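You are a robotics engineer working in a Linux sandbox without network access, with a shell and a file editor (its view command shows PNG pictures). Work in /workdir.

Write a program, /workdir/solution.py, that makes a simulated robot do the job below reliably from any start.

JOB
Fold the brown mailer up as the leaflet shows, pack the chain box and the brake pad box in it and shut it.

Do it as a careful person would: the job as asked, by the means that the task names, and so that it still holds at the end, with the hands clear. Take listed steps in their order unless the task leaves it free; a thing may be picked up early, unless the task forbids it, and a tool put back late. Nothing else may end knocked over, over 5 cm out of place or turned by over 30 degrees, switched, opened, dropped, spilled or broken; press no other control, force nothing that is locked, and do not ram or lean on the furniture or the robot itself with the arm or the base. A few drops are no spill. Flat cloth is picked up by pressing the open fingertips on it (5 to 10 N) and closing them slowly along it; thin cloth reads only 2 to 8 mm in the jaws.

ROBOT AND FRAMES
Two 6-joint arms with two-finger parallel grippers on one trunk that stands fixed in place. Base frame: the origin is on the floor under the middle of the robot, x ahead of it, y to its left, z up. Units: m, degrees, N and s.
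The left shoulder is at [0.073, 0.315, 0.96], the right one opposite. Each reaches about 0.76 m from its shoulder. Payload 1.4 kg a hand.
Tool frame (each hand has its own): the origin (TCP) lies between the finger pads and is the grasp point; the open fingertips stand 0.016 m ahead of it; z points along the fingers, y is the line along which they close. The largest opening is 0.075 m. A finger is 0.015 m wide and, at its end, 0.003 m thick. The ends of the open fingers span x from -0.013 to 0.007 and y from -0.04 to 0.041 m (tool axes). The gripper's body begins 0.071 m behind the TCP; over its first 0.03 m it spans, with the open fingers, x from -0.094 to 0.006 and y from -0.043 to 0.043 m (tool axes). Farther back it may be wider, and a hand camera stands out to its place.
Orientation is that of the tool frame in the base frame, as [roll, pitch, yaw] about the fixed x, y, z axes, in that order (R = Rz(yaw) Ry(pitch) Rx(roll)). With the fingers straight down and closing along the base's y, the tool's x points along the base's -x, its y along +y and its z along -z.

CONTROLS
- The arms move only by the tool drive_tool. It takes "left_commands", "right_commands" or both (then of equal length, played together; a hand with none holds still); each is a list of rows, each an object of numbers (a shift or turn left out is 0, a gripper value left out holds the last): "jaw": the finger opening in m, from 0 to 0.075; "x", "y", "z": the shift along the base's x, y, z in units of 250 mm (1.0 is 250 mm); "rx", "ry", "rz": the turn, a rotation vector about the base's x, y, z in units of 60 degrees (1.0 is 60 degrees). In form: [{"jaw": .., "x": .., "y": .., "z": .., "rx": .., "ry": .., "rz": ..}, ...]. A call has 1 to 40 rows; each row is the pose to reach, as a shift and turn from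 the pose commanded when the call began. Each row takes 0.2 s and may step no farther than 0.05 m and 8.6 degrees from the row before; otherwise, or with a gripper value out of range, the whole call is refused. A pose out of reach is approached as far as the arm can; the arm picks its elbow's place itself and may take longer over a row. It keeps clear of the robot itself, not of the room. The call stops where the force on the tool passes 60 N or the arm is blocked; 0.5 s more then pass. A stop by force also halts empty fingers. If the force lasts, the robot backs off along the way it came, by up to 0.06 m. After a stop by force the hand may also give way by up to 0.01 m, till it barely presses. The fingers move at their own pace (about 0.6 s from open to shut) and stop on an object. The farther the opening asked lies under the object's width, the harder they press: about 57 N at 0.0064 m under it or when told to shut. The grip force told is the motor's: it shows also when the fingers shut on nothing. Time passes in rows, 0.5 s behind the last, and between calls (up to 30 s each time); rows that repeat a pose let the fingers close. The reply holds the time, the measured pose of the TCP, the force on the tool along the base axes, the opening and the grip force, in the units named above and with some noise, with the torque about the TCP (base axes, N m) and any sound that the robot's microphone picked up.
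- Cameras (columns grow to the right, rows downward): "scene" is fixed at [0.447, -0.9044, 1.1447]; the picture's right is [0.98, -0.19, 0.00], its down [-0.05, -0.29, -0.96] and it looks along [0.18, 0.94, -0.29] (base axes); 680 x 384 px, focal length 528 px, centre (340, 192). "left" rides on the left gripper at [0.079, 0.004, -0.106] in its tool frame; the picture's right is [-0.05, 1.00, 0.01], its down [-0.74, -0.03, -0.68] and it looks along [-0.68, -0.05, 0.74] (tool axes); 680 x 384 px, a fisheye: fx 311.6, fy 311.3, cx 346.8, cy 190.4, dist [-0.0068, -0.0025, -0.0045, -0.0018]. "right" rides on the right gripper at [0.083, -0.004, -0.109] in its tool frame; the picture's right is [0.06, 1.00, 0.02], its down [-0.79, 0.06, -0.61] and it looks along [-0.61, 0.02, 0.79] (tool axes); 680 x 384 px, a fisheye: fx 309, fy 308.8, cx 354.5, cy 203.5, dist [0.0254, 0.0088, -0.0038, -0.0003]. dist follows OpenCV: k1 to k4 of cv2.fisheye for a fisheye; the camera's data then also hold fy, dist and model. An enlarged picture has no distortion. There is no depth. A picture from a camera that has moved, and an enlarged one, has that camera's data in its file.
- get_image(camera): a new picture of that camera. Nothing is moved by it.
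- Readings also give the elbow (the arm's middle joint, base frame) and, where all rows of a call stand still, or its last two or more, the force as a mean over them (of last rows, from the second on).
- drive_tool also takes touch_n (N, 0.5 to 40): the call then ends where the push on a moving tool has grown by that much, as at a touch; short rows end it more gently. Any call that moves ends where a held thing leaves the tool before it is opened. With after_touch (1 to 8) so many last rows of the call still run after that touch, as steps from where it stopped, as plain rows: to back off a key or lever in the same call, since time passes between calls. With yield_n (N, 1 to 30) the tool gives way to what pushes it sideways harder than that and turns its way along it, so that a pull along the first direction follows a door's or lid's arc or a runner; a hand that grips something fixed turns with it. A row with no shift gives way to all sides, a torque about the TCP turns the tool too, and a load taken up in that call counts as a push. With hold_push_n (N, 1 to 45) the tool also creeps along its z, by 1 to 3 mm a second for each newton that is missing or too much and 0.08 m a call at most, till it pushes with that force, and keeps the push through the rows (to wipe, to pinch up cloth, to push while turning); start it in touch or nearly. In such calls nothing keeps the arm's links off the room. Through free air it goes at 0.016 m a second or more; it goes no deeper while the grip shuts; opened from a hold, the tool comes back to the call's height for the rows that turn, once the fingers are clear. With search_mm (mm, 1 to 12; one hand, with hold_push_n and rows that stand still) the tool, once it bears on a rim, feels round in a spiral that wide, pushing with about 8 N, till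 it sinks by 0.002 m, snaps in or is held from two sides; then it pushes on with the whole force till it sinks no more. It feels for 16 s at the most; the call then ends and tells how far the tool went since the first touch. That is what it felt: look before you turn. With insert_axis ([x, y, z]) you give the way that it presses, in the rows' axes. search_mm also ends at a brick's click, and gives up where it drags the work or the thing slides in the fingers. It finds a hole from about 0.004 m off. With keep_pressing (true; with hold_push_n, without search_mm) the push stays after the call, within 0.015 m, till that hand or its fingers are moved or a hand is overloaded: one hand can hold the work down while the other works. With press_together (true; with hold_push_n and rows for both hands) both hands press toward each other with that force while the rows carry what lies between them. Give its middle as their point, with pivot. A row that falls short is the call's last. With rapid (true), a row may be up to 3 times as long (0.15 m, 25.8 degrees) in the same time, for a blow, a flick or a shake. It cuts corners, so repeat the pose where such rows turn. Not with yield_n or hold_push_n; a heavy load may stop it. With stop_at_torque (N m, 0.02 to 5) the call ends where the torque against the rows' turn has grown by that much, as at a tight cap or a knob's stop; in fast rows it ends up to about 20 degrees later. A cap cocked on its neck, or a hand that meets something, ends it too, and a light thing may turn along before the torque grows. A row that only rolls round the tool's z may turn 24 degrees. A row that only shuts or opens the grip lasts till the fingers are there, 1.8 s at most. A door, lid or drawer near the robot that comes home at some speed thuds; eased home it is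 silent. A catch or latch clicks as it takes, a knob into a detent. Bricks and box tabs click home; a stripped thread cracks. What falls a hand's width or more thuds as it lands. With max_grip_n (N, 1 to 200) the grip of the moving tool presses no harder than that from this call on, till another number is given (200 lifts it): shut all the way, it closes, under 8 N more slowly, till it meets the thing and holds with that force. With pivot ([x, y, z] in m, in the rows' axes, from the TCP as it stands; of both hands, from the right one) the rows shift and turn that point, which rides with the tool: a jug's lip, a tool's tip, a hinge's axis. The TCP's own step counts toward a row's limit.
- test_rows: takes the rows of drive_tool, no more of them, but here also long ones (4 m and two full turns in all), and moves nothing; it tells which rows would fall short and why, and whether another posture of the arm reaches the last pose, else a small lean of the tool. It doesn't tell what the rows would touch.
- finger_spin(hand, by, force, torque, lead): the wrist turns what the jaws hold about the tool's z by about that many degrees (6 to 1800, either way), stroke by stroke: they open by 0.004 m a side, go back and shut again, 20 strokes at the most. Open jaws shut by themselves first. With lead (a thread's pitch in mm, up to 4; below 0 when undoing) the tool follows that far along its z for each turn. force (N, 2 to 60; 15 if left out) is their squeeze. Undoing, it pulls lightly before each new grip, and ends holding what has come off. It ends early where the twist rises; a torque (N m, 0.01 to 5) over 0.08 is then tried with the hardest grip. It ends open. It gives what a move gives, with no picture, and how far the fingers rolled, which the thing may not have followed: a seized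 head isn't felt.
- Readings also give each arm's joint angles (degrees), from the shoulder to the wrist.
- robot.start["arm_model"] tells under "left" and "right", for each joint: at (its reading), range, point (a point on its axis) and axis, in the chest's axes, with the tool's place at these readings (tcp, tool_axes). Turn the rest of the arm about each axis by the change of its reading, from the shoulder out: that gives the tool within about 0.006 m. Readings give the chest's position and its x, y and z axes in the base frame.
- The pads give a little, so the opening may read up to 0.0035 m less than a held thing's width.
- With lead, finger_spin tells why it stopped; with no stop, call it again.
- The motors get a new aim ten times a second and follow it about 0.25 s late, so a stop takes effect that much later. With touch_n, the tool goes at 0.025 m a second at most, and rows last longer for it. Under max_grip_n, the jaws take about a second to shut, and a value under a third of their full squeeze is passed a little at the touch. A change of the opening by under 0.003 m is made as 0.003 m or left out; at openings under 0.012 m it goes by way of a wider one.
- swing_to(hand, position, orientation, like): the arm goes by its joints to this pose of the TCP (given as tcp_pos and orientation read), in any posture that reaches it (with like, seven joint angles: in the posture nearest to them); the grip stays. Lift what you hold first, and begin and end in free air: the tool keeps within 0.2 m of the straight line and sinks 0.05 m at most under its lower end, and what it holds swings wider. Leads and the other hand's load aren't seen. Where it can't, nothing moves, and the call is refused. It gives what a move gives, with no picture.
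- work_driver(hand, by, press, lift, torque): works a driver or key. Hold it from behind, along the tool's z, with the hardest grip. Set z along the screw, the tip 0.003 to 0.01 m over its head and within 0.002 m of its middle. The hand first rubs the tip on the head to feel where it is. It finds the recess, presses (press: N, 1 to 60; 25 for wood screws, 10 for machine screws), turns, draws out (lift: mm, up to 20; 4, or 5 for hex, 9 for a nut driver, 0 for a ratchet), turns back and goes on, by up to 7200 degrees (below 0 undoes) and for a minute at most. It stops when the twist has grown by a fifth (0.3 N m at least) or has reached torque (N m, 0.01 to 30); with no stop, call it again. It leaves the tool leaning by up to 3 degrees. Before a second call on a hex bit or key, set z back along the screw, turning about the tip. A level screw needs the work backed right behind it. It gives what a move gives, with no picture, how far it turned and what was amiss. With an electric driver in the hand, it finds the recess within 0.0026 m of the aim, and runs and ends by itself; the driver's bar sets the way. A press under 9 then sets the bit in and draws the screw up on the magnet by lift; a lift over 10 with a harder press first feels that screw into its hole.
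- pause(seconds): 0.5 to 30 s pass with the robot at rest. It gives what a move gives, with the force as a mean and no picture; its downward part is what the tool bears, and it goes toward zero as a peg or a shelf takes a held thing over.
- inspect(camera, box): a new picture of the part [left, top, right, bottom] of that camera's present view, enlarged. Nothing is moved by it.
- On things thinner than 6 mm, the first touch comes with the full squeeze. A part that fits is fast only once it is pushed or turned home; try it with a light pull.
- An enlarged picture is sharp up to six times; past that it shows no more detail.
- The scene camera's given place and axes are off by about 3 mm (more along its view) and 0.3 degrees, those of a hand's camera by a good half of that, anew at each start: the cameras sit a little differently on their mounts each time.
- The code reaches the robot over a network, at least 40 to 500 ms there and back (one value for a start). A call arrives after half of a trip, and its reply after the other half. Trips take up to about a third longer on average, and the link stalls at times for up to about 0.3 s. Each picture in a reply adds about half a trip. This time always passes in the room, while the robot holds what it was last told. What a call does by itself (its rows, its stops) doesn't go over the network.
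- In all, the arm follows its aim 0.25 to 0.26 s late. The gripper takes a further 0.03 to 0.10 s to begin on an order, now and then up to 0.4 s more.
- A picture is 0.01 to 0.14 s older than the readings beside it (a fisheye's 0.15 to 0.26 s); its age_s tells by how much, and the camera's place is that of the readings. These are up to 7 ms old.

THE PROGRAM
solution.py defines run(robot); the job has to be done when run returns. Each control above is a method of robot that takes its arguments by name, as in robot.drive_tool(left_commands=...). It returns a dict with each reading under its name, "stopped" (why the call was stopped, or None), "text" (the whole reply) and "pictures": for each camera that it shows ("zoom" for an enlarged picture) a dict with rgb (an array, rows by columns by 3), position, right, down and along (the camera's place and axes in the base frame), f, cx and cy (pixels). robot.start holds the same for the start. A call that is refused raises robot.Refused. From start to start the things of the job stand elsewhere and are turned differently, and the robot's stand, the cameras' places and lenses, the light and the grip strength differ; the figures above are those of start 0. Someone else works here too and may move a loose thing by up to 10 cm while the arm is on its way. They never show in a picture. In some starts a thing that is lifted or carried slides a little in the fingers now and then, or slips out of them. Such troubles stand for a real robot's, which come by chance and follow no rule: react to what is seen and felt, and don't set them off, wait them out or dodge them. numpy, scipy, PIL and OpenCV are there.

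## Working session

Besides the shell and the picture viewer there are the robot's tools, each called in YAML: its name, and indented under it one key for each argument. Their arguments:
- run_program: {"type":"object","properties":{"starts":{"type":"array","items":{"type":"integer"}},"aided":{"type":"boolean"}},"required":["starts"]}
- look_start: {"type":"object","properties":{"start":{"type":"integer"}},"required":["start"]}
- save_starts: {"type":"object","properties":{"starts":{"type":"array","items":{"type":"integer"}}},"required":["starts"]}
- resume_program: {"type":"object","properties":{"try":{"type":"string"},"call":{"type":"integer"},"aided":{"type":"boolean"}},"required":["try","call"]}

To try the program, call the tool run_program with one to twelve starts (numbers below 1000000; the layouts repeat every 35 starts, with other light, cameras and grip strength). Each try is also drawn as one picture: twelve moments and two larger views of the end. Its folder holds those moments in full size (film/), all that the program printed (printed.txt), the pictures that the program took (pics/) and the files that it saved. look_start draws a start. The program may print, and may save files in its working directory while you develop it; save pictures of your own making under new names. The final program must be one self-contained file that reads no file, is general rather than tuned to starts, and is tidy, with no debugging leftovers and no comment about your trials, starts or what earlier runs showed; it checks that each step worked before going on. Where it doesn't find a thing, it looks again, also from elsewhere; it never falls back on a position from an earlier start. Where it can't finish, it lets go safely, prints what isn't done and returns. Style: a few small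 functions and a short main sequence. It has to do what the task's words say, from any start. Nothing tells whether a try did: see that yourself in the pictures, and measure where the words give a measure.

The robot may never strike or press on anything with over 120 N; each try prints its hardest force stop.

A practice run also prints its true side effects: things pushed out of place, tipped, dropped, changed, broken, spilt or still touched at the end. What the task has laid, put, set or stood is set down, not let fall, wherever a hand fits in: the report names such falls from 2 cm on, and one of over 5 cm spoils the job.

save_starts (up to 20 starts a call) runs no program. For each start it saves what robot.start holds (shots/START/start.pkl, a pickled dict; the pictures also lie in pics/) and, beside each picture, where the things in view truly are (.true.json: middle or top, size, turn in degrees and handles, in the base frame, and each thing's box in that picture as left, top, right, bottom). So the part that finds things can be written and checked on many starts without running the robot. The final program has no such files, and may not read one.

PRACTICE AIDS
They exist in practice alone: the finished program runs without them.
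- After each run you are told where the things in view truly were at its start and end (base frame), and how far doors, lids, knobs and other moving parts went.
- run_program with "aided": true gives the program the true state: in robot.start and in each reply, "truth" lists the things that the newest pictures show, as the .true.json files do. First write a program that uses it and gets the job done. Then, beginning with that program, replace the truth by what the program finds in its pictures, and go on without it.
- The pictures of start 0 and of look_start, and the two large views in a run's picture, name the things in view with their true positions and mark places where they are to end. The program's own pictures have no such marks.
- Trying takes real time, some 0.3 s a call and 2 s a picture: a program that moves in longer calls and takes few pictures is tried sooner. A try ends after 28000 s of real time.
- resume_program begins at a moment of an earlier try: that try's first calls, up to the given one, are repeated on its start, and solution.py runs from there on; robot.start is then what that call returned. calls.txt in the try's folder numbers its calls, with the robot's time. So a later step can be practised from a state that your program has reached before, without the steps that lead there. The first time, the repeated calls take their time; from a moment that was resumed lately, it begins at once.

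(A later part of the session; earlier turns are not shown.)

run_program:
  starts: [0,10,31,13,7,24]
  aided: true

```text
start 0: the program ran to its end; ended at 1397 s after 676 calls; force stops 0; side effects: none; picture: runs/076_start0/film.png
truly, at the start (base frame, m): brown mailer middle [0.47, 0.157, 0.738], turned -68.0 degrees; chain box middle [0.553, 0.412, 0.746], turned -140.0 degrees; brown mailer inside top [0.474, 0.158, 0.739], turned -68.0 degrees; brake pad box middle [0.516, -0.217, 0.746], turned 149.0 degrees; brown mailer left inner wall middle [0.397, 0.337, 0.738], turned to 0.0 degrees (shut 90.0, open 0.0); brown mailer left wall top middle [0.41, 0.305, 0.738], turned to 0.0 degrees (shut 90.0, open 0.0); brown mailer left outer wall middle [0.423, 0.273, 0.738], turned to -0.0 degrees (shut 90.0, open 0.0); brown mailer left front ear middle [0.349, 0.23, 0.738], turned to -0.0 degrees (shut 90.0, open 0.0); brown mailer left back ear middle [0.505, 0.294, 0.738], turned to 0.0 degrees (shut 90.0, open 0.0)
truly, at the end (base frame, m): brown mailer middle [0.416, -0.004, 0.738], turned -84.0 degrees; chain box middle [0.431, -0.005, 0.749], turned 96.0 degrees; brake pad box middle [0.425, 0.001, 0.768], turned -85.0 degrees; brown mailer left wall top middle [0.407, 0.086, 0.801], turned to 85.1 degrees (shut 90.0, open 0.0); brown mailer left outer wall middle [0.407, 0.089, 0.77], turned to 89.6 degrees (shut 90.0, open 0.0); brown mailer left inner wall middle [0.407, 0.083, 0.771], turned to 95.0 degrees (shut 90.0, open 0.0); brown mailer left front ear middle [0.376, 0.083, 0.768], turned to 89.5 degrees (shut 90.0, open 0.0); brown mailer left lid wing middle [0.409, 0.076, 0.776], turned to 94.2 degrees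 (shut 90.0, open 0.0); brown mailer right wall top middle [0.425, -0.094, 0.802], turned to 80.7 degrees (shut 90.0, open 0.0); brown mailer right lid wing middle [0.425, -0.083, 0.776], turned to 96.3 degrees (shut 90.0, open 0.0); brown mailer right outer wall middle [0.425, -0.097, 0.77], turned to 89.6 degrees (shut 90.0, open 0.0); brown mailer right inner wall middle [0.424, -0.09, 0.771], turned to 98.5 degrees (shut 90.0, open 0.0); brown mailer lid middle [0.416, -0.004, 0.799], turned to 91.4 degrees (shut 90.0, open 0.0); brown mailer tuck flap middle [0.365, -0.009, 0.768], turned to 88.2 degrees (shut 90.0, open 0.0); brown mailer front wall middle [0.362, -0.009, 0.769], turned to 89.2 degrees (shut 90.0, open 0.0); brown mailer back wall middle [0.469, 0.002, 0.77], turned to 91.1 degrees (shut 90.0, open 0.0)
truly, parts that move: brown mailer left inner wall turns from 90 (shut) to 0 (open) degrees: 0 at the start, -0.4 to 109.9 on the way, 95 at the end; brown mailer left wall top turns from 90 (shut) to 0 (open) degrees: 0 at the start, -0.4 to 99.8 on the way, 85.1 at the end; brown mailer left outer wall turns from 90 (shut) to 0 (open) degrees: -0 at the start, -1.4 to 90.4 on the way, 89.6 at the end; brown mailer left front ear turns from 90 (shut) to 0 (open) degrees: -0 at the start, -13.6 to 142.7 on the way, 89.5 at the end; brown mailer left back ear turns from 90 (shut) to 0 (open) degrees: 0 at the start, -9.1 to 142.7 on the way, 89.5 at the end; brown mailer front wall turns from 90 (shut) to 0 (open) degrees: 0 at the start, -3.7 to 141.4 on the way, 89.2 at the end; brown mailer right front ear turns from 90 (shut) to 0 (open) degrees: -0 at the start, -13.6 to 144.5 on the way, 89.5 at the end; brown mailer right outer wall turns from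 90 (shut) to 0 (open) degrees: -0 at the start, -0 to 91.4 on the way, 89.6 at the end
reached S19 @676

start 10: the program ran to its end; ended at 1047 s after 549 calls; force stops 0; side effects: none; picture: runs/076_start10/film.png
truly, at the start (base frame, m): brown mailer middle [0.331, 0.026, 0.742], turned -104.0 degrees; chain box middle [0.27, 0.413, 0.75], turned -180.0 degrees; brown mailer inside top [0.335, 0.025, 0.743], turned -104.0 degrees; brake pad box middle [0.413, -0.234, 0.749], turned 34.0 degrees; brown mailer left inner wall middle [0.379, 0.214, 0.742], turned to 0.0 degrees (shut 90.0, open 0.0); brown mailer left wall top middle [0.371, 0.181, 0.742], turned to 0.0 degrees (shut 90.0, open 0.0); brown mailer left front ear middle [0.278, 0.157, 0.742], turned to -0.0 degrees (shut 90.0, open 0.0); brown mailer left outer wall middle [0.362, 0.147, 0.742], turned to -0.0 degrees (shut 90.0, open 0.0); brown mailer left back ear middle [0.441, 0.115, 0.742], turned to 0.0 degrees (shut 90.0, open 0.0); brown mailer right front ear middle [0.222, -0.063, 0.742], turned to -0.0 degrees (shut 90.0, open 0.0); brown mailer right outer wall middle [0.3, -0.095, 0.742], turned to -0.0 degrees (shut 90.0, open 0.0); brown mailer right wall top middle [0.292, -0.129, 0.742], turned to 0.0 degrees (shut 90.0, open 0.0); brown mailer right inner wall middle [0.283, -0.162, 0.742], turned to 0.0 degrees (shut 90.0, open 0.0); brown mailer front wall middle [0.249, 0.047, 0.742], turned to 0.0 degrees (shut 90.0, open 0.0); brown mailer right back ear middle [0.385, -0.105, 0.742], turned to 0.0 degrees (shut 90.0, open 0.0); brown mailer back wall middle [0.414, 0.005, 0.742], turned to -0.0 degrees (shut 90.0, open 0.0)
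truly, at the end (base frame, m): brown mailer middle [0.422, 0.013, 0.742], turned -91.0 degrees; chain box middle [0.27, 0.413, 0.75], turned -180.0 degrees; brown mailer inside top [0.426, 0.013, 0.743], turned -91.0 degrees; brake pad box middle [0.344, -0.333, 0.749], turned 89.0 degrees; brown mailer right lid wing middle [0.478, -0.093, 0.857], turned to -0.5 degrees (shut 90.0, open 0.0); brown mailer right wall top middle [0.421, -0.077, 0.805], turned to 86.6 degrees (shut 90.0, open 0.0); brown mailer left lid wing middle [0.48, 0.118, 0.857], turned to 1.2 degrees (shut 90.0, open 0.0); brown mailer right outer wall middle [0.421, -0.08, 0.774], turned to 89.5 degrees (shut 90.0, open 0.0); brown mailer right front ear middle [0.39, -0.076, 0.773], turned to 89.5 degrees (shut 90.0, open 0.0); brown mailer right inner wall middle [0.421, -0.073, 0.774], turned to 92.7 degrees (shut 90.0, open 0.0); brown mailer right back ear middle [0.452, -0.077, 0.773], turned to 89.5 degrees (shut 90.0, open 0.0); brown mailer tuck flap middle [0.481, 0.013, 0.937], turned to 0.8 degrees (shut 90.0, open 0.0); brown mailer lid middle [0.479, 0.013, 0.857], turned to 0.4 degrees (shut 90.0, open 0.0); brown mailer left inner wall middle [0.424, 0.181, 0.778], turned to 1.1 degrees (shut 90.0, open 0.0); brown mailer left back ear middle [0.455, 0.106, 0.773], turned to 81.6 degrees (shut 90.0, open 0.0); brown mailer left front ear middle [0.386, 0.12, 0.772], turned to 48.5 degrees (shut 90.0, open 0.0)
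truly, parts that move: brown mailer left inner wall turns from 90 (shut) to 0 (open) degrees: 0 at the start, -2 to 14.9 on the way, 1.1 at the end; brown mailer left wall top turns from 90 (shut) to 0 (open) degrees: 0 at the start, -0.1 to 129.2 on the way, 71.4 at the end; brown mailer left front ear turns from 90 (shut) to 0 (open) degrees: -0 at the start, -23 to 143.3 on the way, 48.5 at the end; brown mailer left outer wall turns from 90 (shut) to 0 (open) degrees: -0 at the start, -1.6 to 10 on the way, 0.3 at the end; brown mailer left back ear turns from 90 (shut) to 0 (open) degrees: 0 at the start, -10.9 to 137.9 on the way, 81.6 at the end; brown mailer right front ear turns from 90 (shut) to 0 (open) degrees: -0 at the start, -23 to 144.1 on the way, 89.5 at the end; brown mailer right outer wall turns from 90 (shut) to 0 (open) degrees: -0 at the start, -0 to 90.4 on the way, 89.5 at the end; brown mailer right wall top turns from 90 (shut) to 0 (open) degrees: 0 at the start, -0.4 to 91.2 on the way, 86.6 at the end
FAILED S12 locking the left inner wall @549

start 31: the program ran to its end; ended at 1366 s after 640 calls; force stops 0; side effects: none; picture: runs/076_start31/film.png
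truly, at the start (base frame, m): brown mailer middle [0.4, -0.008, 0.734], turned -179.0 degrees; chain box middle [0.373, 0.236, 0.742], turned -19.0 degrees; brown mailer inside top [0.4, -0.012, 0.736], turned -179.0 degrees; brake pad box middle [0.348, -0.402, 0.74], turned 125.0 degrees; brown mailer lid middle [0.404, -0.177, 0.734], turned to -0.0 degrees (shut 90.0, open 0.0); brown mailer right lid wing middle [0.298, -0.18, 0.734], turned to 0.0 degrees (shut 90.0, open 0.0); brown mailer back wall middle [0.402, -0.094, 0.734], turned to -0.0 degrees (shut 90.0, open 0.0); brown mailer tuck flap middle [0.405, -0.257, 0.734], turned to -0.0 degrees (shut 90.0, open 0.0); brown mailer right back ear middle [0.288, -0.094, 0.734], turned to 0.0 degrees (shut 90.0, open 0.0); brown mailer left lid wing middle [0.509, -0.175, 0.734], turned to 0.0 degrees (shut 90.0, open 0.0); brown mailer left back ear middle [0.516, -0.09, 0.734], turned to 0.0 degrees (shut 90.0, open 0.0); brown mailer right outer wall middle [0.275, -0.01, 0.734], turned to -0.0 degrees (shut 90.0, open 0.0); brown mailer right wall top middle [0.24, -0.011, 0.734], turned to -0.0 degrees (shut 90.0, open 0.0); brown mailer right inner wall middle [0.206, -0.012, 0.734], turned to -0.0 degrees (shut 90.0, open 0.0); brown mailer left outer wall middle [0.525, -0.005, 0.734], turned to -0.0 degrees (shut 90.0, open 0.0); brown mailer front wall middle [0.398, 0.077, 0.734], turned to 0.0 degrees (shut 90.0, open 0.0)
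truly, at the end (base frame, m): brown mailer middle [0.41, -0.001, 0.734], turned -83.0 degrees; chain box middle [0.423, 0.001, 0.745], turned -82.0 degrees; brown mailer inside top [0.414, 0.0, 0.736], turned -83.0 degrees; brake pad box middle [0.417, 0.005, 0.762], turned -82.0 degrees; brown mailer right lid wing middle [0.468, -0.099, 0.849], turned to 1.2 degrees (shut 90.0, open 0.0); brown mailer right wall top middle [0.422, -0.09, 0.798], turned to 81.3 degrees (shut 90.0, open 0.0); brown mailer left lid wing middle [0.437, 0.108, 0.848], turned to 11.0 degrees (shut 90.0, open 0.0); brown mailer right outer wall middle [0.422, -0.093, 0.766], turned to 89.6 degrees (shut 90.0, open 0.0); brown mailer right inner wall middle [0.421, -0.086, 0.767], turned to 97.9 degrees (shut 90.0, open 0.0); brown mailer left wall top middle [0.398, 0.089, 0.798], turned to 81.3 degrees (shut 90.0, open 0.0); brown mailer tuck flap middle [0.443, 0.004, 0.928], turned to -0.5 degrees (shut 90.0, open 0.0); brown mailer left inner wall middle [0.398, 0.085, 0.767], turned to 98.0 degrees (shut 90.0, open 0.0); brown mailer left outer wall middle [0.398, 0.092, 0.766], turned to 89.6 degrees (shut 90.0, open 0.0); brown mailer lid middle [0.455, 0.005, 0.849], turned to 8.3 degrees (shut 90.0, open 0.0); brown mailer front wall middle [0.356, -0.008, 0.765], turned to 89.5 degrees (shut 90.0, open 0.0); brown mailer back wall middle [0.463, 0.006, 0.766], turned to 90.6 degrees (shut 90.0, open 0.0)
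truly, parts that move: brown mailer lid turns from 90 (shut) to 0 (open) degrees: -0 at the start, -7.6 to 21.5 on the way, 8.3 at the end; brown mailer right lid wing turns from 90 (shut) to 0 (open) degrees: 0 at the start, -17.4 to 41.7 on the way, 1.2 at the end; brown mailer back wall turns from 90 (shut) to 0 (open) degrees: -0 at the start, -0 to 140.3 on the way, 90.6 at the end; brown mailer tuck flap turns from 90 (shut) to 0 (open) degrees: -0 at the start, -8 to 0.1 on the way, -0.5 at the end; brown mailer right back ear turns from 90 (shut) to 0 (open) degrees: 0 at the start, -8.6 to 140.9 on the way, 89.5 at the end; brown mailer left lid wing turns from 90 (shut) to 0 (open) degrees: 0 at the start, 0 to 29.7 on the way, 11 at the end; brown mailer left back ear turns from 90 (shut) to 0 (open) degrees: 0 at the start, -8.6 to 139.4 on the way, 89.5 at the end; brown mailer right outer wall turns from 90 (shut) to 0 (open) degrees: -0 at the start, -0 to 90.9 on the way, 89.6 at the end
FAILED S15 folding the left wing @640 folding the left wing failed: the mailer does not look as it should

start 13: the program ran to its end; ended at 1374 s after 624 calls; force stops 0; side effects: none; picture: runs/076_start13/film.png
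truly, at the start (base frame, m): brown mailer middle [0.421, 0.018, 0.748], turned -94.0 degrees; chain box middle [0.41, 0.432, 0.756], turned -71.0 degrees; brown mailer inside top [0.425, 0.018, 0.749], turned -94.0 degrees; brake pad box middle [0.425, -0.266, 0.754], turned -121.0 degrees; brown mailer right front ear middle [0.329, -0.089, 0.748], turned to -0.0 degrees (shut 90.0, open 0.0); brown mailer front wall middle [0.336, 0.024, 0.748], turned to 0.0 degrees (shut 90.0, open 0.0); brown mailer right outer wall middle [0.412, -0.107, 0.748], turned to -0.0 degrees (shut 90.0, open 0.0); brown mailer right wall top middle [0.409, -0.141, 0.748], turned to 0.0 degrees (shut 90.0, open 0.0); brown mailer right inner wall middle [0.407, -0.176, 0.748], turned to 0.0 degrees (shut 90.0, open 0.0); brown mailer left front ear middle [0.346, 0.138, 0.748], turned to -0.0 degrees (shut 90.0, open 0.0); brown mailer right back ear middle [0.497, -0.102, 0.748], turned to 0.0 degrees (shut 90.0, open 0.0); brown mailer left wall top middle [0.434, 0.177, 0.748], turned to 0.0 degrees (shut 90.0, open 0.0); brown mailer left outer wall middle [0.431, 0.143, 0.748], turned to -0.0 degrees (shut 90.0, open 0.0); brown mailer left inner wall middle [0.436, 0.212, 0.748], turned to 0.0 degrees (shut 90.0, open 0.0); brown mailer back wall middle [0.507, 0.011, 0.748], turned to -0.0 degrees (shut 90.0, open 0.0); brown mailer left back ear middle [0.514, 0.125, 0.748], turned to 0.0 degrees (shut 90.0, open 0.0)
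truly, at the end (base frame, m): brown mailer middle [0.42, 0.0, 0.748], turned -87.0 degrees; chain box middle [0.434, 0.002, 0.759], turned -88.0 degrees; brown mailer inside top [0.424, 0.0, 0.749], turned -87.0 degrees; brake pad box middle [0.428, 0.007, 0.776], turned -88.0 degrees; brown mailer left wall top middle [0.414, 0.09, 0.811], turned to 85.8 degrees (shut 90.0, open 0.0); brown mailer left outer wall middle [0.414, 0.093, 0.779], turned to 89.6 degrees (shut 90.0, open 0.0); brown mailer left front ear middle [0.384, 0.088, 0.778], turned to 89.5 degrees (shut 90.0, open 0.0); brown mailer left inner wall middle [0.414, 0.086, 0.78], turned to 94.3 degrees (shut 90.0, open 0.0); brown mailer left lid wing middle [0.416, 0.079, 0.785], turned to 96.0 degrees (shut 90.0, open 0.0); brown mailer left back ear middle [0.444, 0.092, 0.777], turned to 89.5 degrees (shut 90.0, open 0.0); brown mailer right wall top middle [0.425, -0.09, 0.811], turned to 80.8 degrees (shut 90.0, open 0.0); brown mailer right outer wall middle [0.425, -0.094, 0.779], turned to 89.6 degrees (shut 90.0, open 0.0); brown mailer right lid wing middle [0.426, -0.08, 0.785], turned to 96.2 degrees (shut 90.0, open 0.0); brown mailer right inner wall middle [0.425, -0.086, 0.781], turned to 98.5 degrees (shut 90.0, open 0.0); brown mailer right front ear middle [0.395, -0.092, 0.778], turned to 89.5 degrees (shut 90.0, open 0.0); brown mailer lid middle [0.42, 0.0, 0.808], turned to 91.4 degrees (shut 90.0, open 0.0)
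truly, parts that move: brown mailer right front ear turns from 90 (shut) to 0 (open) degrees: -0 at the start, -13.4 to 142.7 on the way, 89.5 at the end; brown mailer front wall turns from 90 (shut) to 0 (open) degrees: 0 at the start, 0 to 141.3 on the way, 89.2 at the end; brown mailer right outer wall turns from 90 (shut) to 0 (open) degrees: -0 at the start, -0 to 91.9 on the way, 89.6 at the end; brown mailer right wall top turns from 90 (shut) to 0 (open) degrees: 0 at the start, -0.3 to 89.2 on the way, 80.8 at the end; brown mailer right inner wall turns from 90 (shut) to 0 (open) degrees: 0 at the start, 0 to 109.8 on the way, 98.5 at the end; brown mailer left front ear turns from 90 (shut) to 0 (open) degrees: -0 at the start, -13.4 to 144.7 on the way, 89.5 at the end; brown mailer right back ear turns from 90 (shut) to 0 (open) degrees: 0 at the start, -11 to 138.9 on the way, 89.5 at the end; brown mailer left wall top turns from 90 (shut) to 0 (open) degrees: 0 at the start, 0 to 99.9 on the way, 85.8 at the end
reached S19 @624

start 7: the program ran to its end; ended at 1390 s after 639 calls; force stops 0; side effects: none; picture: runs/076_start7/film.png
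truly, at the start (base frame, m): brown mailer middle [0.392, -0.135, 0.734], turned -43.0 degrees; chain box middle [0.402, 0.237, 0.742], turned -143.0 degrees; brown mailer inside top [0.394, -0.133, 0.735], turned -43.0 degrees; brake pad box middle [0.435, -0.438, 0.741], turned 167.0 degrees; brown mailer left inner wall middle [0.25, -0.002, 0.734], turned to -0.0 degrees (shut 90.0, open 0.0); brown mailer left wall top middle [0.275, -0.026, 0.734], turned to -0.0 degrees (shut 90.0, open 0.0); brown mailer left outer wall middle [0.301, -0.05, 0.734], turned to -0.0 degrees (shut 90.0, open 0.0); brown mailer left back ear middle [0.367, 0.004, 0.734], turned to 0.0 degrees (shut 90.0, open 0.0); brown mailer left lid wing middle [0.431, 0.06, 0.734], turned to 0.0 degrees (shut 90.0, open 0.0); brown mailer left front ear middle [0.251, -0.119, 0.734], turned to -0.0 degrees (shut 90.0, open 0.0); brown mailer back wall middle [0.45, -0.073, 0.734], turned to -0.0 degrees (shut 90.0, open 0.0); brown mailer lid middle [0.508, -0.012, 0.734], turned to -0.0 degrees (shut 90.0, open 0.0); brown mailer front wall middle [0.333, -0.197, 0.734], turned to 0.0 degrees (shut 90.0, open 0.0); brown mailer tuck flap middle [0.563, 0.046, 0.734], turned to -0.0 degrees (shut 90.0, open 0.0); brown mailer right back ear middle [0.532, -0.152, 0.734], turned to 0.0 degrees (shut 90.0, open 0.0); brown mailer right front ear middle [0.417, -0.275, 0.734], turned to -0.0 degrees (shut 90.0, open 0.0)
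truly, at the end (base frame, m): brown mailer middle [0.433, 0.005, 0.734], turned -85.0 degrees; chain box middle [0.448, 0.007, 0.745], turned 93.0 degrees; brown mailer inside top [0.437, 0.005, 0.735], turned -85.0 degrees; brake pad box middle [0.442, 0.008, 0.763], turned -87.0 degrees; brown mailer left wall top middle [0.425, 0.095, 0.798], turned to 81.9 degrees (shut 90.0, open 0.0); brown mailer left outer wall middle [0.425, 0.098, 0.766], turned to 89.6 degrees (shut 90.0, open 0.0); brown mailer left inner wall middle [0.426, 0.091, 0.767], turned to 97.4 degrees (shut 90.0, open 0.0); brown mailer left lid wing middle [0.427, 0.085, 0.772], turned to 94.5 degrees (shut 90.0, open 0.0); brown mailer right wall top middle [0.44, -0.085, 0.798], turned to 79.4 degrees (shut 90.0, open 0.0); brown mailer right lid wing middle [0.441, -0.074, 0.772], turned to 96.1 degrees (shut 90.0, open 0.0); brown mailer right outer wall middle [0.441, -0.088, 0.766], turned to 89.7 degrees (shut 90.0, open 0.0); brown mailer right inner wall middle [0.44, -0.081, 0.767], turned to 99.8 degrees (shut 90.0, open 0.0); brown mailer lid middle [0.433, 0.005, 0.795], turned to 91.4 degrees (shut 90.0, open 0.0); brown mailer tuck flap middle [0.382, 0.0, 0.764], turned to 88.2 degrees (shut 90.0, open 0.0); brown mailer front wall middle [0.379, 0.0, 0.765], turned to 89.2 degrees (shut 90.0, open 0.0); brown mailer back wall middle [0.486, 0.009, 0.766], turned to 91.1 degrees (shut 90.0, open 0.0)
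truly, parts that move: brown mailer left inner wall turns from 90 (shut) to 0 (open) degrees: -0 at the start, -0.5 to 109.8 on the way, 97.4 at the end; brown mailer left wall top turns from 90 (shut) to 0 (open) degrees: -0 at the start, -0.4 to 99.7 on the way, 81.9 at the end; brown mailer left outer wall turns from 90 (shut) to 0 (open) degrees: -0 at the start, -1.5 to 90.4 on the way, 89.6 at the end; brown mailer left back ear turns from 90 (shut) to 0 (open) degrees: 0 at the start, -9.6 to 141.1 on the way, 89.5 at the end; brown mailer left lid wing turns from 90 (shut) to 0 (open) degrees: 0 at the start, 0 to 162.5 on the way, 94.5 at the end; brown mailer left front ear turns from 90 (shut) to 0 (open) degrees: -0 at the start, -12.5 to 143.1 on the way, 89.5 at the end; brown mailer back wall turns from 90 (shut) to 0 (open) degrees: -0 at the start, -0 to 140.8 on the way, 91.1 at the end; brown mailer lid turns from 90 (shut) to 0 (open) degrees: -0 at the start, -7.2 to 91.4 on the way, 91.4 at the end
reached S19 @639

start 24: the program ran to its end; ended at 1128 s after 553 calls; force stops 0; side effects: none; picture: runs/076_start24/film.png
truly, at the start (base frame, m): brown mailer middle [0.466, 0.01, 0.749], turned -93.0 degrees; chain box middle [0.536, 0.38, 0.757], turned -96.0 degrees; brown mailer inside top [0.47, 0.009, 0.75], turned -93.0 degrees; brake pad box middle [0.469, -0.284, 0.756], turned 110.0 degrees; brown mailer left front ear middle [0.387, 0.127, 0.749], turned to -0.0 degrees (shut 90.0, open 0.0); brown mailer left wall top middle [0.473, 0.169, 0.749], turned to 0.0 degrees (shut 90.0, open 0.0); brown mailer left inner wall middle [0.474, 0.204, 0.749], turned to 0.0 degrees (shut 90.0, open 0.0);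 brown mailer left outer wall middle [0.471, 0.134, 0.749], turned to -0.0 degrees (shut 90.0, open 0.0); brown mailer right front ear middle [0.377, -0.1, 0.749], turned to -0.0 degrees (shut 90.0, open 0.0); brown mailer front wall middle [0.381, 0.013, 0.749], turned to 0.0 degrees (shut 90.0, open 0.0); brown mailer right outer wall middle [0.46, -0.115, 0.749], turned to -0.0 degrees (shut 90.0, open 0.0); brown mailer right wall top middle [0.459, -0.15, 0.749], turned to 0.0 degrees (shut 90.0, open 0.0); brown mailer right inner wall middle [0.457, -0.184, 0.749], turned to 0.0 degrees (shut 90.0, open 0.0); brown mailer left back ear middle [0.555, 0.12, 0.749], turned to 0.0 degrees (shut 90.0, open 0.0); brown mailer right back ear middle [0.545, -0.108, 0.749], turned to 0.0 degrees (shut 90.0, open 0.0); brown mailer back wall middle [0.551, 0.006, 0.749], turned to -0.0 degrees (shut 90.0, open 0.0)
truly, at the end (base frame, m): brown mailer middle [0.423, 0.008, 0.749], turned -91.0 degrees; chain box middle [0.536, 0.38, 0.757], turned -96.0 degrees; brown mailer inside top [0.427, 0.008, 0.75], turned -91.0 degrees; brake pad box middle [0.377, -0.331, 0.756], turned -89.0 degrees; brown mailer right lid wing middle [0.481, -0.098, 0.864], turned to 0.4 degrees (shut 90.0, open 0.0); brown mailer right wall top middle [0.422, -0.082, 0.812], turned to 82.1 degrees (shut 90.0, open 0.0); brown mailer left lid wing middle [0.484, 0.112, 0.864], turned to 1.1 degrees (shut 90.0, open 0.0); brown mailer right outer wall middle [0.422, -0.086, 0.78], turned to 89.6 degrees (shut 90.0, open 0.0); brown mailer right front ear middle [0.391, -0.082, 0.779], turned to 89.5 degrees (shut 90.0, open 0.0); brown mailer right inner wall middle [0.422, -0.078, 0.782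], turned to 97.2 degrees (shut 90.0, open 0.0); brown mailer right back ear middle [0.453, -0.083, 0.78], turned to 89.5 degrees (shut 90.0, open 0.0); brown mailer left inner wall middle [0.426, 0.174, 0.785], turned to 1.2 degrees (shut 90.0, open 0.0); brown mailer tuck flap middle [0.487, 0.007, 0.944], turned to 0.7 degrees (shut 90.0, open 0.0); brown mailer left back ear middle [0.457, 0.1, 0.78], turned to 84.4 degrees (shut 90.0, open 0.0); brown mailer lid middle [0.483, 0.007, 0.864], turned to -0.8 degrees (shut 90.0, open 0.0); brown mailer left wall top middle [0.426, 0.165, 0.752], turned to 73.7 degrees (shut 90.0, open 0.0)
truly, parts that move: brown mailer left front ear turns from 90 (shut) to 0 (open) degrees: -0 at the start, -21.5 to 144.7 on the way, 76.3 at the end; brown mailer left wall top turns from 90 (shut) to 0 (open) degrees: 0 at the start, 0 to 130.2 on the way, 73.7 at the end; brown mailer left inner wall turns from 90 (shut) to 0 (open) degrees: 0 at the start, 0 to 14.9 on the way, 1.2 at the end; brown mailer left outer wall turns from 90 (shut) to 0 (open) degrees: -0 at the start, -1.4 to 10.1 on the way, 0.1 at the end; brown mailer right front ear turns from 90 (shut) to 0 (open) degrees: -0 at the start, -21.5 to 145.6 on the way, 89.5 at the end; brown mailer front wall turns from 90 (shut) to 0 (open) degrees: 0 at the start, 0 to 144.1 on the way, 89 at the end; brown mailer right outer wall turns from 90 (shut) to 0 (open) degrees: -0 at the start, -0 to 90.7 on the way, 89.6 at the end; brown mailer right wall top turns from 90 (shut) to 0 (open) degrees: 0 at the start, -0.4 to 90.3 on the way, 82.1 at the end
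FAILED S12 locking the left inner wall @553
```

```bash
cd /workdir && cp -r src old/src_076 && dev/lg 076 5 | cut -c1-2500
```

```text
== 076_start0 S5@208 #219 f=32/33 [-7,2,0] #243 fw=83/84 [0,3,0] S6@243 #270 bw=83/140 S7@270 #278 bw=82/82 #295 bw=75/74 lbe=86/85 S8@295 #312 fw=81/80 lfe=86/85 S9@312 #337 rbe=85/83 S10@337 #354 rfe=87/86 S11@354 #384 fw=84/85 bw=84/83 rw=2/1 row=2/0 rwt=19/7 riw=7/23 >>#418 heard: click, click #425 lfe=84/70 S12@425 #433 lfe=83/70 [0,4,-1] #448 low=4/1 lwt=14/19 liw=2/-0 [0,4,-1] >>#481 heard: click, click S13@488 S14@521 trouble @531 the brake pad box is no longer there S15@573 #602 lw=100/94 S16@602 #631 rw=94/96 S17@631 #645 l=-2/-1 tf=51/52 S18@645 #676 l=91/91 tf=87/88
== 076_start10 S5@166 #177 f=31/33 [-7,4,0] #201 fw=89/86 [3,5,0] S6@201 #228 bw=84/141 S7@228 #236 bw=84/83 #253 bw=77/76 lbe=84/82 S8@253 #270 fw=81/80 lfe=88/85 S9@270 #295 rbe=85/83 S10@295 #312 rfe=92/86 S11@312 #342 fw=87/87 bw=85/83 rw=2/-0 row=6/-0 rwt=17/22 riw=-1/3 >>#376 heard: click, click #383 lfe=85/49 S12@383 #391 lfe=84/48 #406 lfe=84/48 low=3/-0 lwt=9/22 liw=11/0 trouble @433 the left inner wall did not roll in #443 lfe=83/48 lwt=7/66 #450 lfe=83/48 lwt=6/66 #465 lfe=82/48 lwt=33/37 liw=9/-2 trouble @492 the left inner wall did not roll in #502 lfe=81/48 lwt=20/70 #505 lfe=83/48 low=9/1 lwt=21/69 liw=10/1 #512 lfe=82/48 lwt=19/70 trouble @539 the left inner wall did not roll in #549 lfe=80/48 low=10/1 lwt=20/72
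== 076_start13 S5@152 #163 f=32/33 [-8,2,0] #187 fw=83/84 S6@187 #214 bw=84/141 S7@214 #222 bw=84/83 #239 bw=77/76 lbe=86/83 S8@239 #256 fw=81/80 lfe=86/86 S9@256 #281 rbe=86/83 S10@281 #298 rfe=90/85 S11@298 #328 fw=85/85 bw=85/83 rw=1/1 row=3/1 rwt=17/20 riw=4/5 >>#365 heard: click, click #371 lfe=82/70 S12@371 #394 low=2/-0 lwt=8/8 liw=-2/0 not done @394 [422.5 -1.4 -88.4] M[-1. 2.7 -0.1] bw=88 fw=88 lfe=70 lw=1 rbe=90 rfe=90 riw=100 row=90 rwt=80 rw=1 tf=-1 >>#451 heard: click, click S13@458 S14@491 S15@521 #550 lw=101/96 S16@550 #579 rw=104/96 S17@579 #593 l=-3/-1 tf=52/52 S18@593 #624 l=92/91 tf=88/88
== 076_start24 S5@173 #184 f=32/34 [-6,2,0] #208 fw=86/86 S6@208 #216 fw=81/86 #235 fw=75/86 bw=84/141 S7@235 #243 fw=74/86 bw=84/84 #260 fw=66/86 bw=77/76 lbe=85/84 S8@260 #277 fw=66/81 lfe=85/86 S9@277 #285 fw=61/81 #302 fw=62/81 rbe=86/85 S10@302 #319 fw=64/81 rfe=80/87 [0,4,-1] S11@319 #349 fw=86/86 bw=84/84 rw=3/0 row=3/0 rwt=15/4 riw=11/27 [0,4,0] >>#389 heard: click, click #395 lfe=78/60 S12@395 #403 lfe=79/60 #418 lfe=79/60 low=3/-0 lwt=5/14 liw=7/0 trouble @445 the left inner wall did not roll in #456 lfe=70/68 low=10/0 lwt=9/66 #459 low=11/0 lwt=12/66 #466 low=13/0 lwt=11/67 [1,5,0] trouble @493 the left inner wall did not roll in #504 lfe=78/76 low=21/1 lwt=7/71 liw=-11/1 #507 low=32/1 lwt=5/71 liw=-10/1 #514 low=22/1 lwt=6/72 liw=-10/1 [1,4,0] trouble @541 the left inner wall did not roll in >>#543 left hand OOR: row 1 (row 1: the arm can't take that pose from this posture; short by 0.0 m and 4.0 deg #553 low=22/-0 lwt=-7/74 liw=-13/1
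== 076_start31 S5@198 #209 f=31/33 bw=31/34 [-6,2,0] #233 fw=83/84 S6@233 #260 bw=83/140 S7@260 #268 bw=83/82 #285 bw=76/75 lbe=87/83 S8@285 #302 fw=80/80 lfe=88/85 S9@302 #327 rbe=87/84 S10@327 #344 rfe=89/85 S11@344 #374 fw=86/84 bw=83/82 rw=3/1 row=3/0 rwt=14/20 riw=7/2 >>#406 heard: click, click #413 lfe=84/69 lbe=82/77 S12@413 #436 low=5/-0 lwt=11/20 liw=5/-0 [1,3,-1] >>#467 heard: click, click S13@474 S14@507 #524 rw=-9/1 [0,4,-1] S15@537 #572 lw=79/11 rw=9/1 not done @572 [402.7 1.5 -82.5] M[0.3 1. 0.7] bw=91 fw=89 lwt=81 lw=11 l=8 rbe=90 rfe=90 riw=97 row=90 rwt=83 rw=1 observe failed #593 lw=78/11 rw=9/1 observe failed trouble @606 the mailer does not look as it should #621 lw=78/11 observe failed trouble @634 the mailer does not look as it should
== 076_start7 S5@193 #204 f=33/33 [-8,3,0] #228 fw=83/84 S6@228 #255 bw=83/141 S7@255 #263 bw=83/82 #280 bw=77/76 lbe=86/84 S8@280 #297 fw=80/79 lfe=86/85 S9@297 #322 rbe=85/83 S10@322 #339 rfe=89/86 S11@339 #369 fw=84/84 bw=84/83 rw=-2/1 row=4/0 rwt=15/24 riw=6/1 >>#403 heard: click, click #410 lfe=74/70 S12@410 #433 low=3/1 lwt=16/21 liw=6/3 rw=-7/1 >>#466 heard: click, click #473 rw=-8/1 S13@473 S14@506 S15@536 #565 lw=98/95 S16@565 #594 rw=102/96 S17@594 #608 l=-2/-1 tf=51/51 S18@608 #639 l=92/91 tf=88/88
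```

```bash
cd /workdir && dev/tr 364 384 076_start10 | grep -v '| $' | cut -c1-150; dev/st 407 432 076_start10; echo; dev/tr 537 568 076_start31 | cut -c1-130; echo; dev/tr 548 560 076_start7 | cut -c1-130
```

```text
#364 R[82 -10 42] e[-1 0 1] p[1 -1 -1] w26 | riw=56
#365 R[84 -14 31] e[0 -3 -1] p[1 -1 -1] w26 | riw=66 rwt=91
#366 R[85 -14 21] e[2 -4 -1] p[1 -1 -1] w26 | riw=71
#368 L[-72 -2 69] e[1 0 -1] w0 R[85 -10 22] e[-4 0 0] w26 | M[405 4 -86] riw=69 lfe=48 fw=84
#369 R[85 -10 22] e[-3 0 0] w8 | M[411 9 -89] riw=110 rwt=70 l=0
#375 | riw=108 rwt=72
#376 R[91 -19 10] e[3 -9 -12] p[0 0 -35] w9 | riw=98 rwt=82 fw=86 bw=86
#376 >> heard: click, click
#377 | riw=96 rwt=84
#378 R[86 -10 21] e[-2 0 -1] w9 | bw=87
#379 R[86 -10 21] e[-2 0 0] w30 | fw=87
409:liw=6 lwt=36 low=6 411:lwt=40 412:rwt=87 lwt=44 riw=94 tilt=3 413:liw=10 rwt=90 riw=91 lwt=84 tilt=1 414:lwt=93 415:lwt=100 416:lwt=114 417:M[413 8 -90] liw=8 lfe=78 low=10 lwt=124 418:lfe=80 low=7 lwt=129 419:lfe=65 liw=4 low=-0 lwt=113 420:liw=1 lwt=66 423:lfe=62 429:lfe=53 430:lfe=42 431:lfe=37 432:lfe=48 

#538 R[184 -15 129] e[-1 0 -1] w40 | 
#539 R[89 -22 48] e[0 0 0] w40 | 
#540 R[90 -22 48] e[0 0 0] w9 | 
#541 R[92 -28 42] e[2 -6 -6] p[0 0 -15] w9 | 
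#542 L[-170 27 178] e[0 -1 -1] w74 | 
#545 L[-186 -16 129] e[-1 -1 -1] w43 R[93 -28 42] e[2 -6 -6] p[0 0 -15] w9 | 
#546 L[-120 90 126] e[0 -1 1] w43 | 
#547 L[-121 71 126] e[0 1 0] w43 | lw=6
#548 L[-116 59 124] e[-1 5 -2] w42 | lw=12
#549 L[-106 47 124] e[-4 4 -2] p[0 -1 0] w42 | M[409 0 -83] lw=21
#550 L[-90 39 124] e[-4 1 -2] p[1 -2 1] w42 R[94 -28 43] e[3 -6 -5] p[0 0 -15] w9 | M[408 -2 -83] lw=30 l=19
#551 L[-70 40 130] e[2 2 3] p[2 -3 1] w39 R[95 -28 43] e[4 -6 -5] p[0 0 -15] w9 | lw=12 l=22
#552 L[-60 38 130] e[2 -1 4] p[2 -4 1] w36 | 
#553 L[-51 37 128] e[3 -6 2] p[2 -4 0] w30 | M[406 -3 -82]
#554 L[-47 37 127] e[2 -9 1] p[2 -3 0] w24 | l=19
#555 L[-45 40 127] e[1 -9 1] p[1 -2 -1] w17 | l=15
#557 L[-48 47 127] e[2 4 2] w35 | l=18
#558 L[-49 50 129] e[1 17 4] w55 | lw=14 l=22
#559 L[-51 51 133] e[-1 28 8] w74 | M[402 -3 -79]
#560 L[-188 -16 131] e[-3 -1 1] w75 R[92 -30 42] e[1 -8 -6] p[0 0 -15] w10 | M[399 0 -79] lw=11 bw=91 l=8
#561 R[91 -26 47] e[0 -4 -1] w9 | M[404 1 -82]
#562 R[91 -25 47] e[0 -3 -1] w30 | 
#563 R[186 -15 129] e[1 0 -1] w30 | 
#564 L[-186 30 242] e[2 -1 1] w75 | 
#567 L[-146 -30 259] e[1 -2 0] w75 | 

#548 L[-106 43 124] e[-4 0 -2] p[1 -1 0] w42 | lw=41
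#549 L[-85 34 126] e[1 -4 0] p[2 -2 1] w42 | lw=87
#550 L[-71 33 129] e[1 -4 3] p[2 -1 1] w40 | lw=108 l=-0
#551 L[-61 37 129] e[1 -2 3] p[2 0 1] w37 | lw=124
#552 L[-54 42 128] e[0 -1 2] p[2 0 0] w30 | lw=140
#553 L[-48 45 127] e[1 -1 1] p[2 0 0] w24 | lw=151
#554 L[-45 49 126] e[0 0 1] p[2 1 -1] w15 | lw=162
#555 L[-45 50 126] e[1 0 1] p[2 1 -1] w18 | lw=160
#556 L[-51 42 124] e[-1 -1 -1] w35 | lw=138
#557 L[-50 32 125] e[0 0 0] w55 | lw=114
#558 L[-51 23 124] e[-1 0 -1] w75 | lw=95
#559 L[-187 -15 129] e[-2 0 -1] w75 | bw=90
#560 R[92 -20 49] e[2 0 1] w9 | 
```

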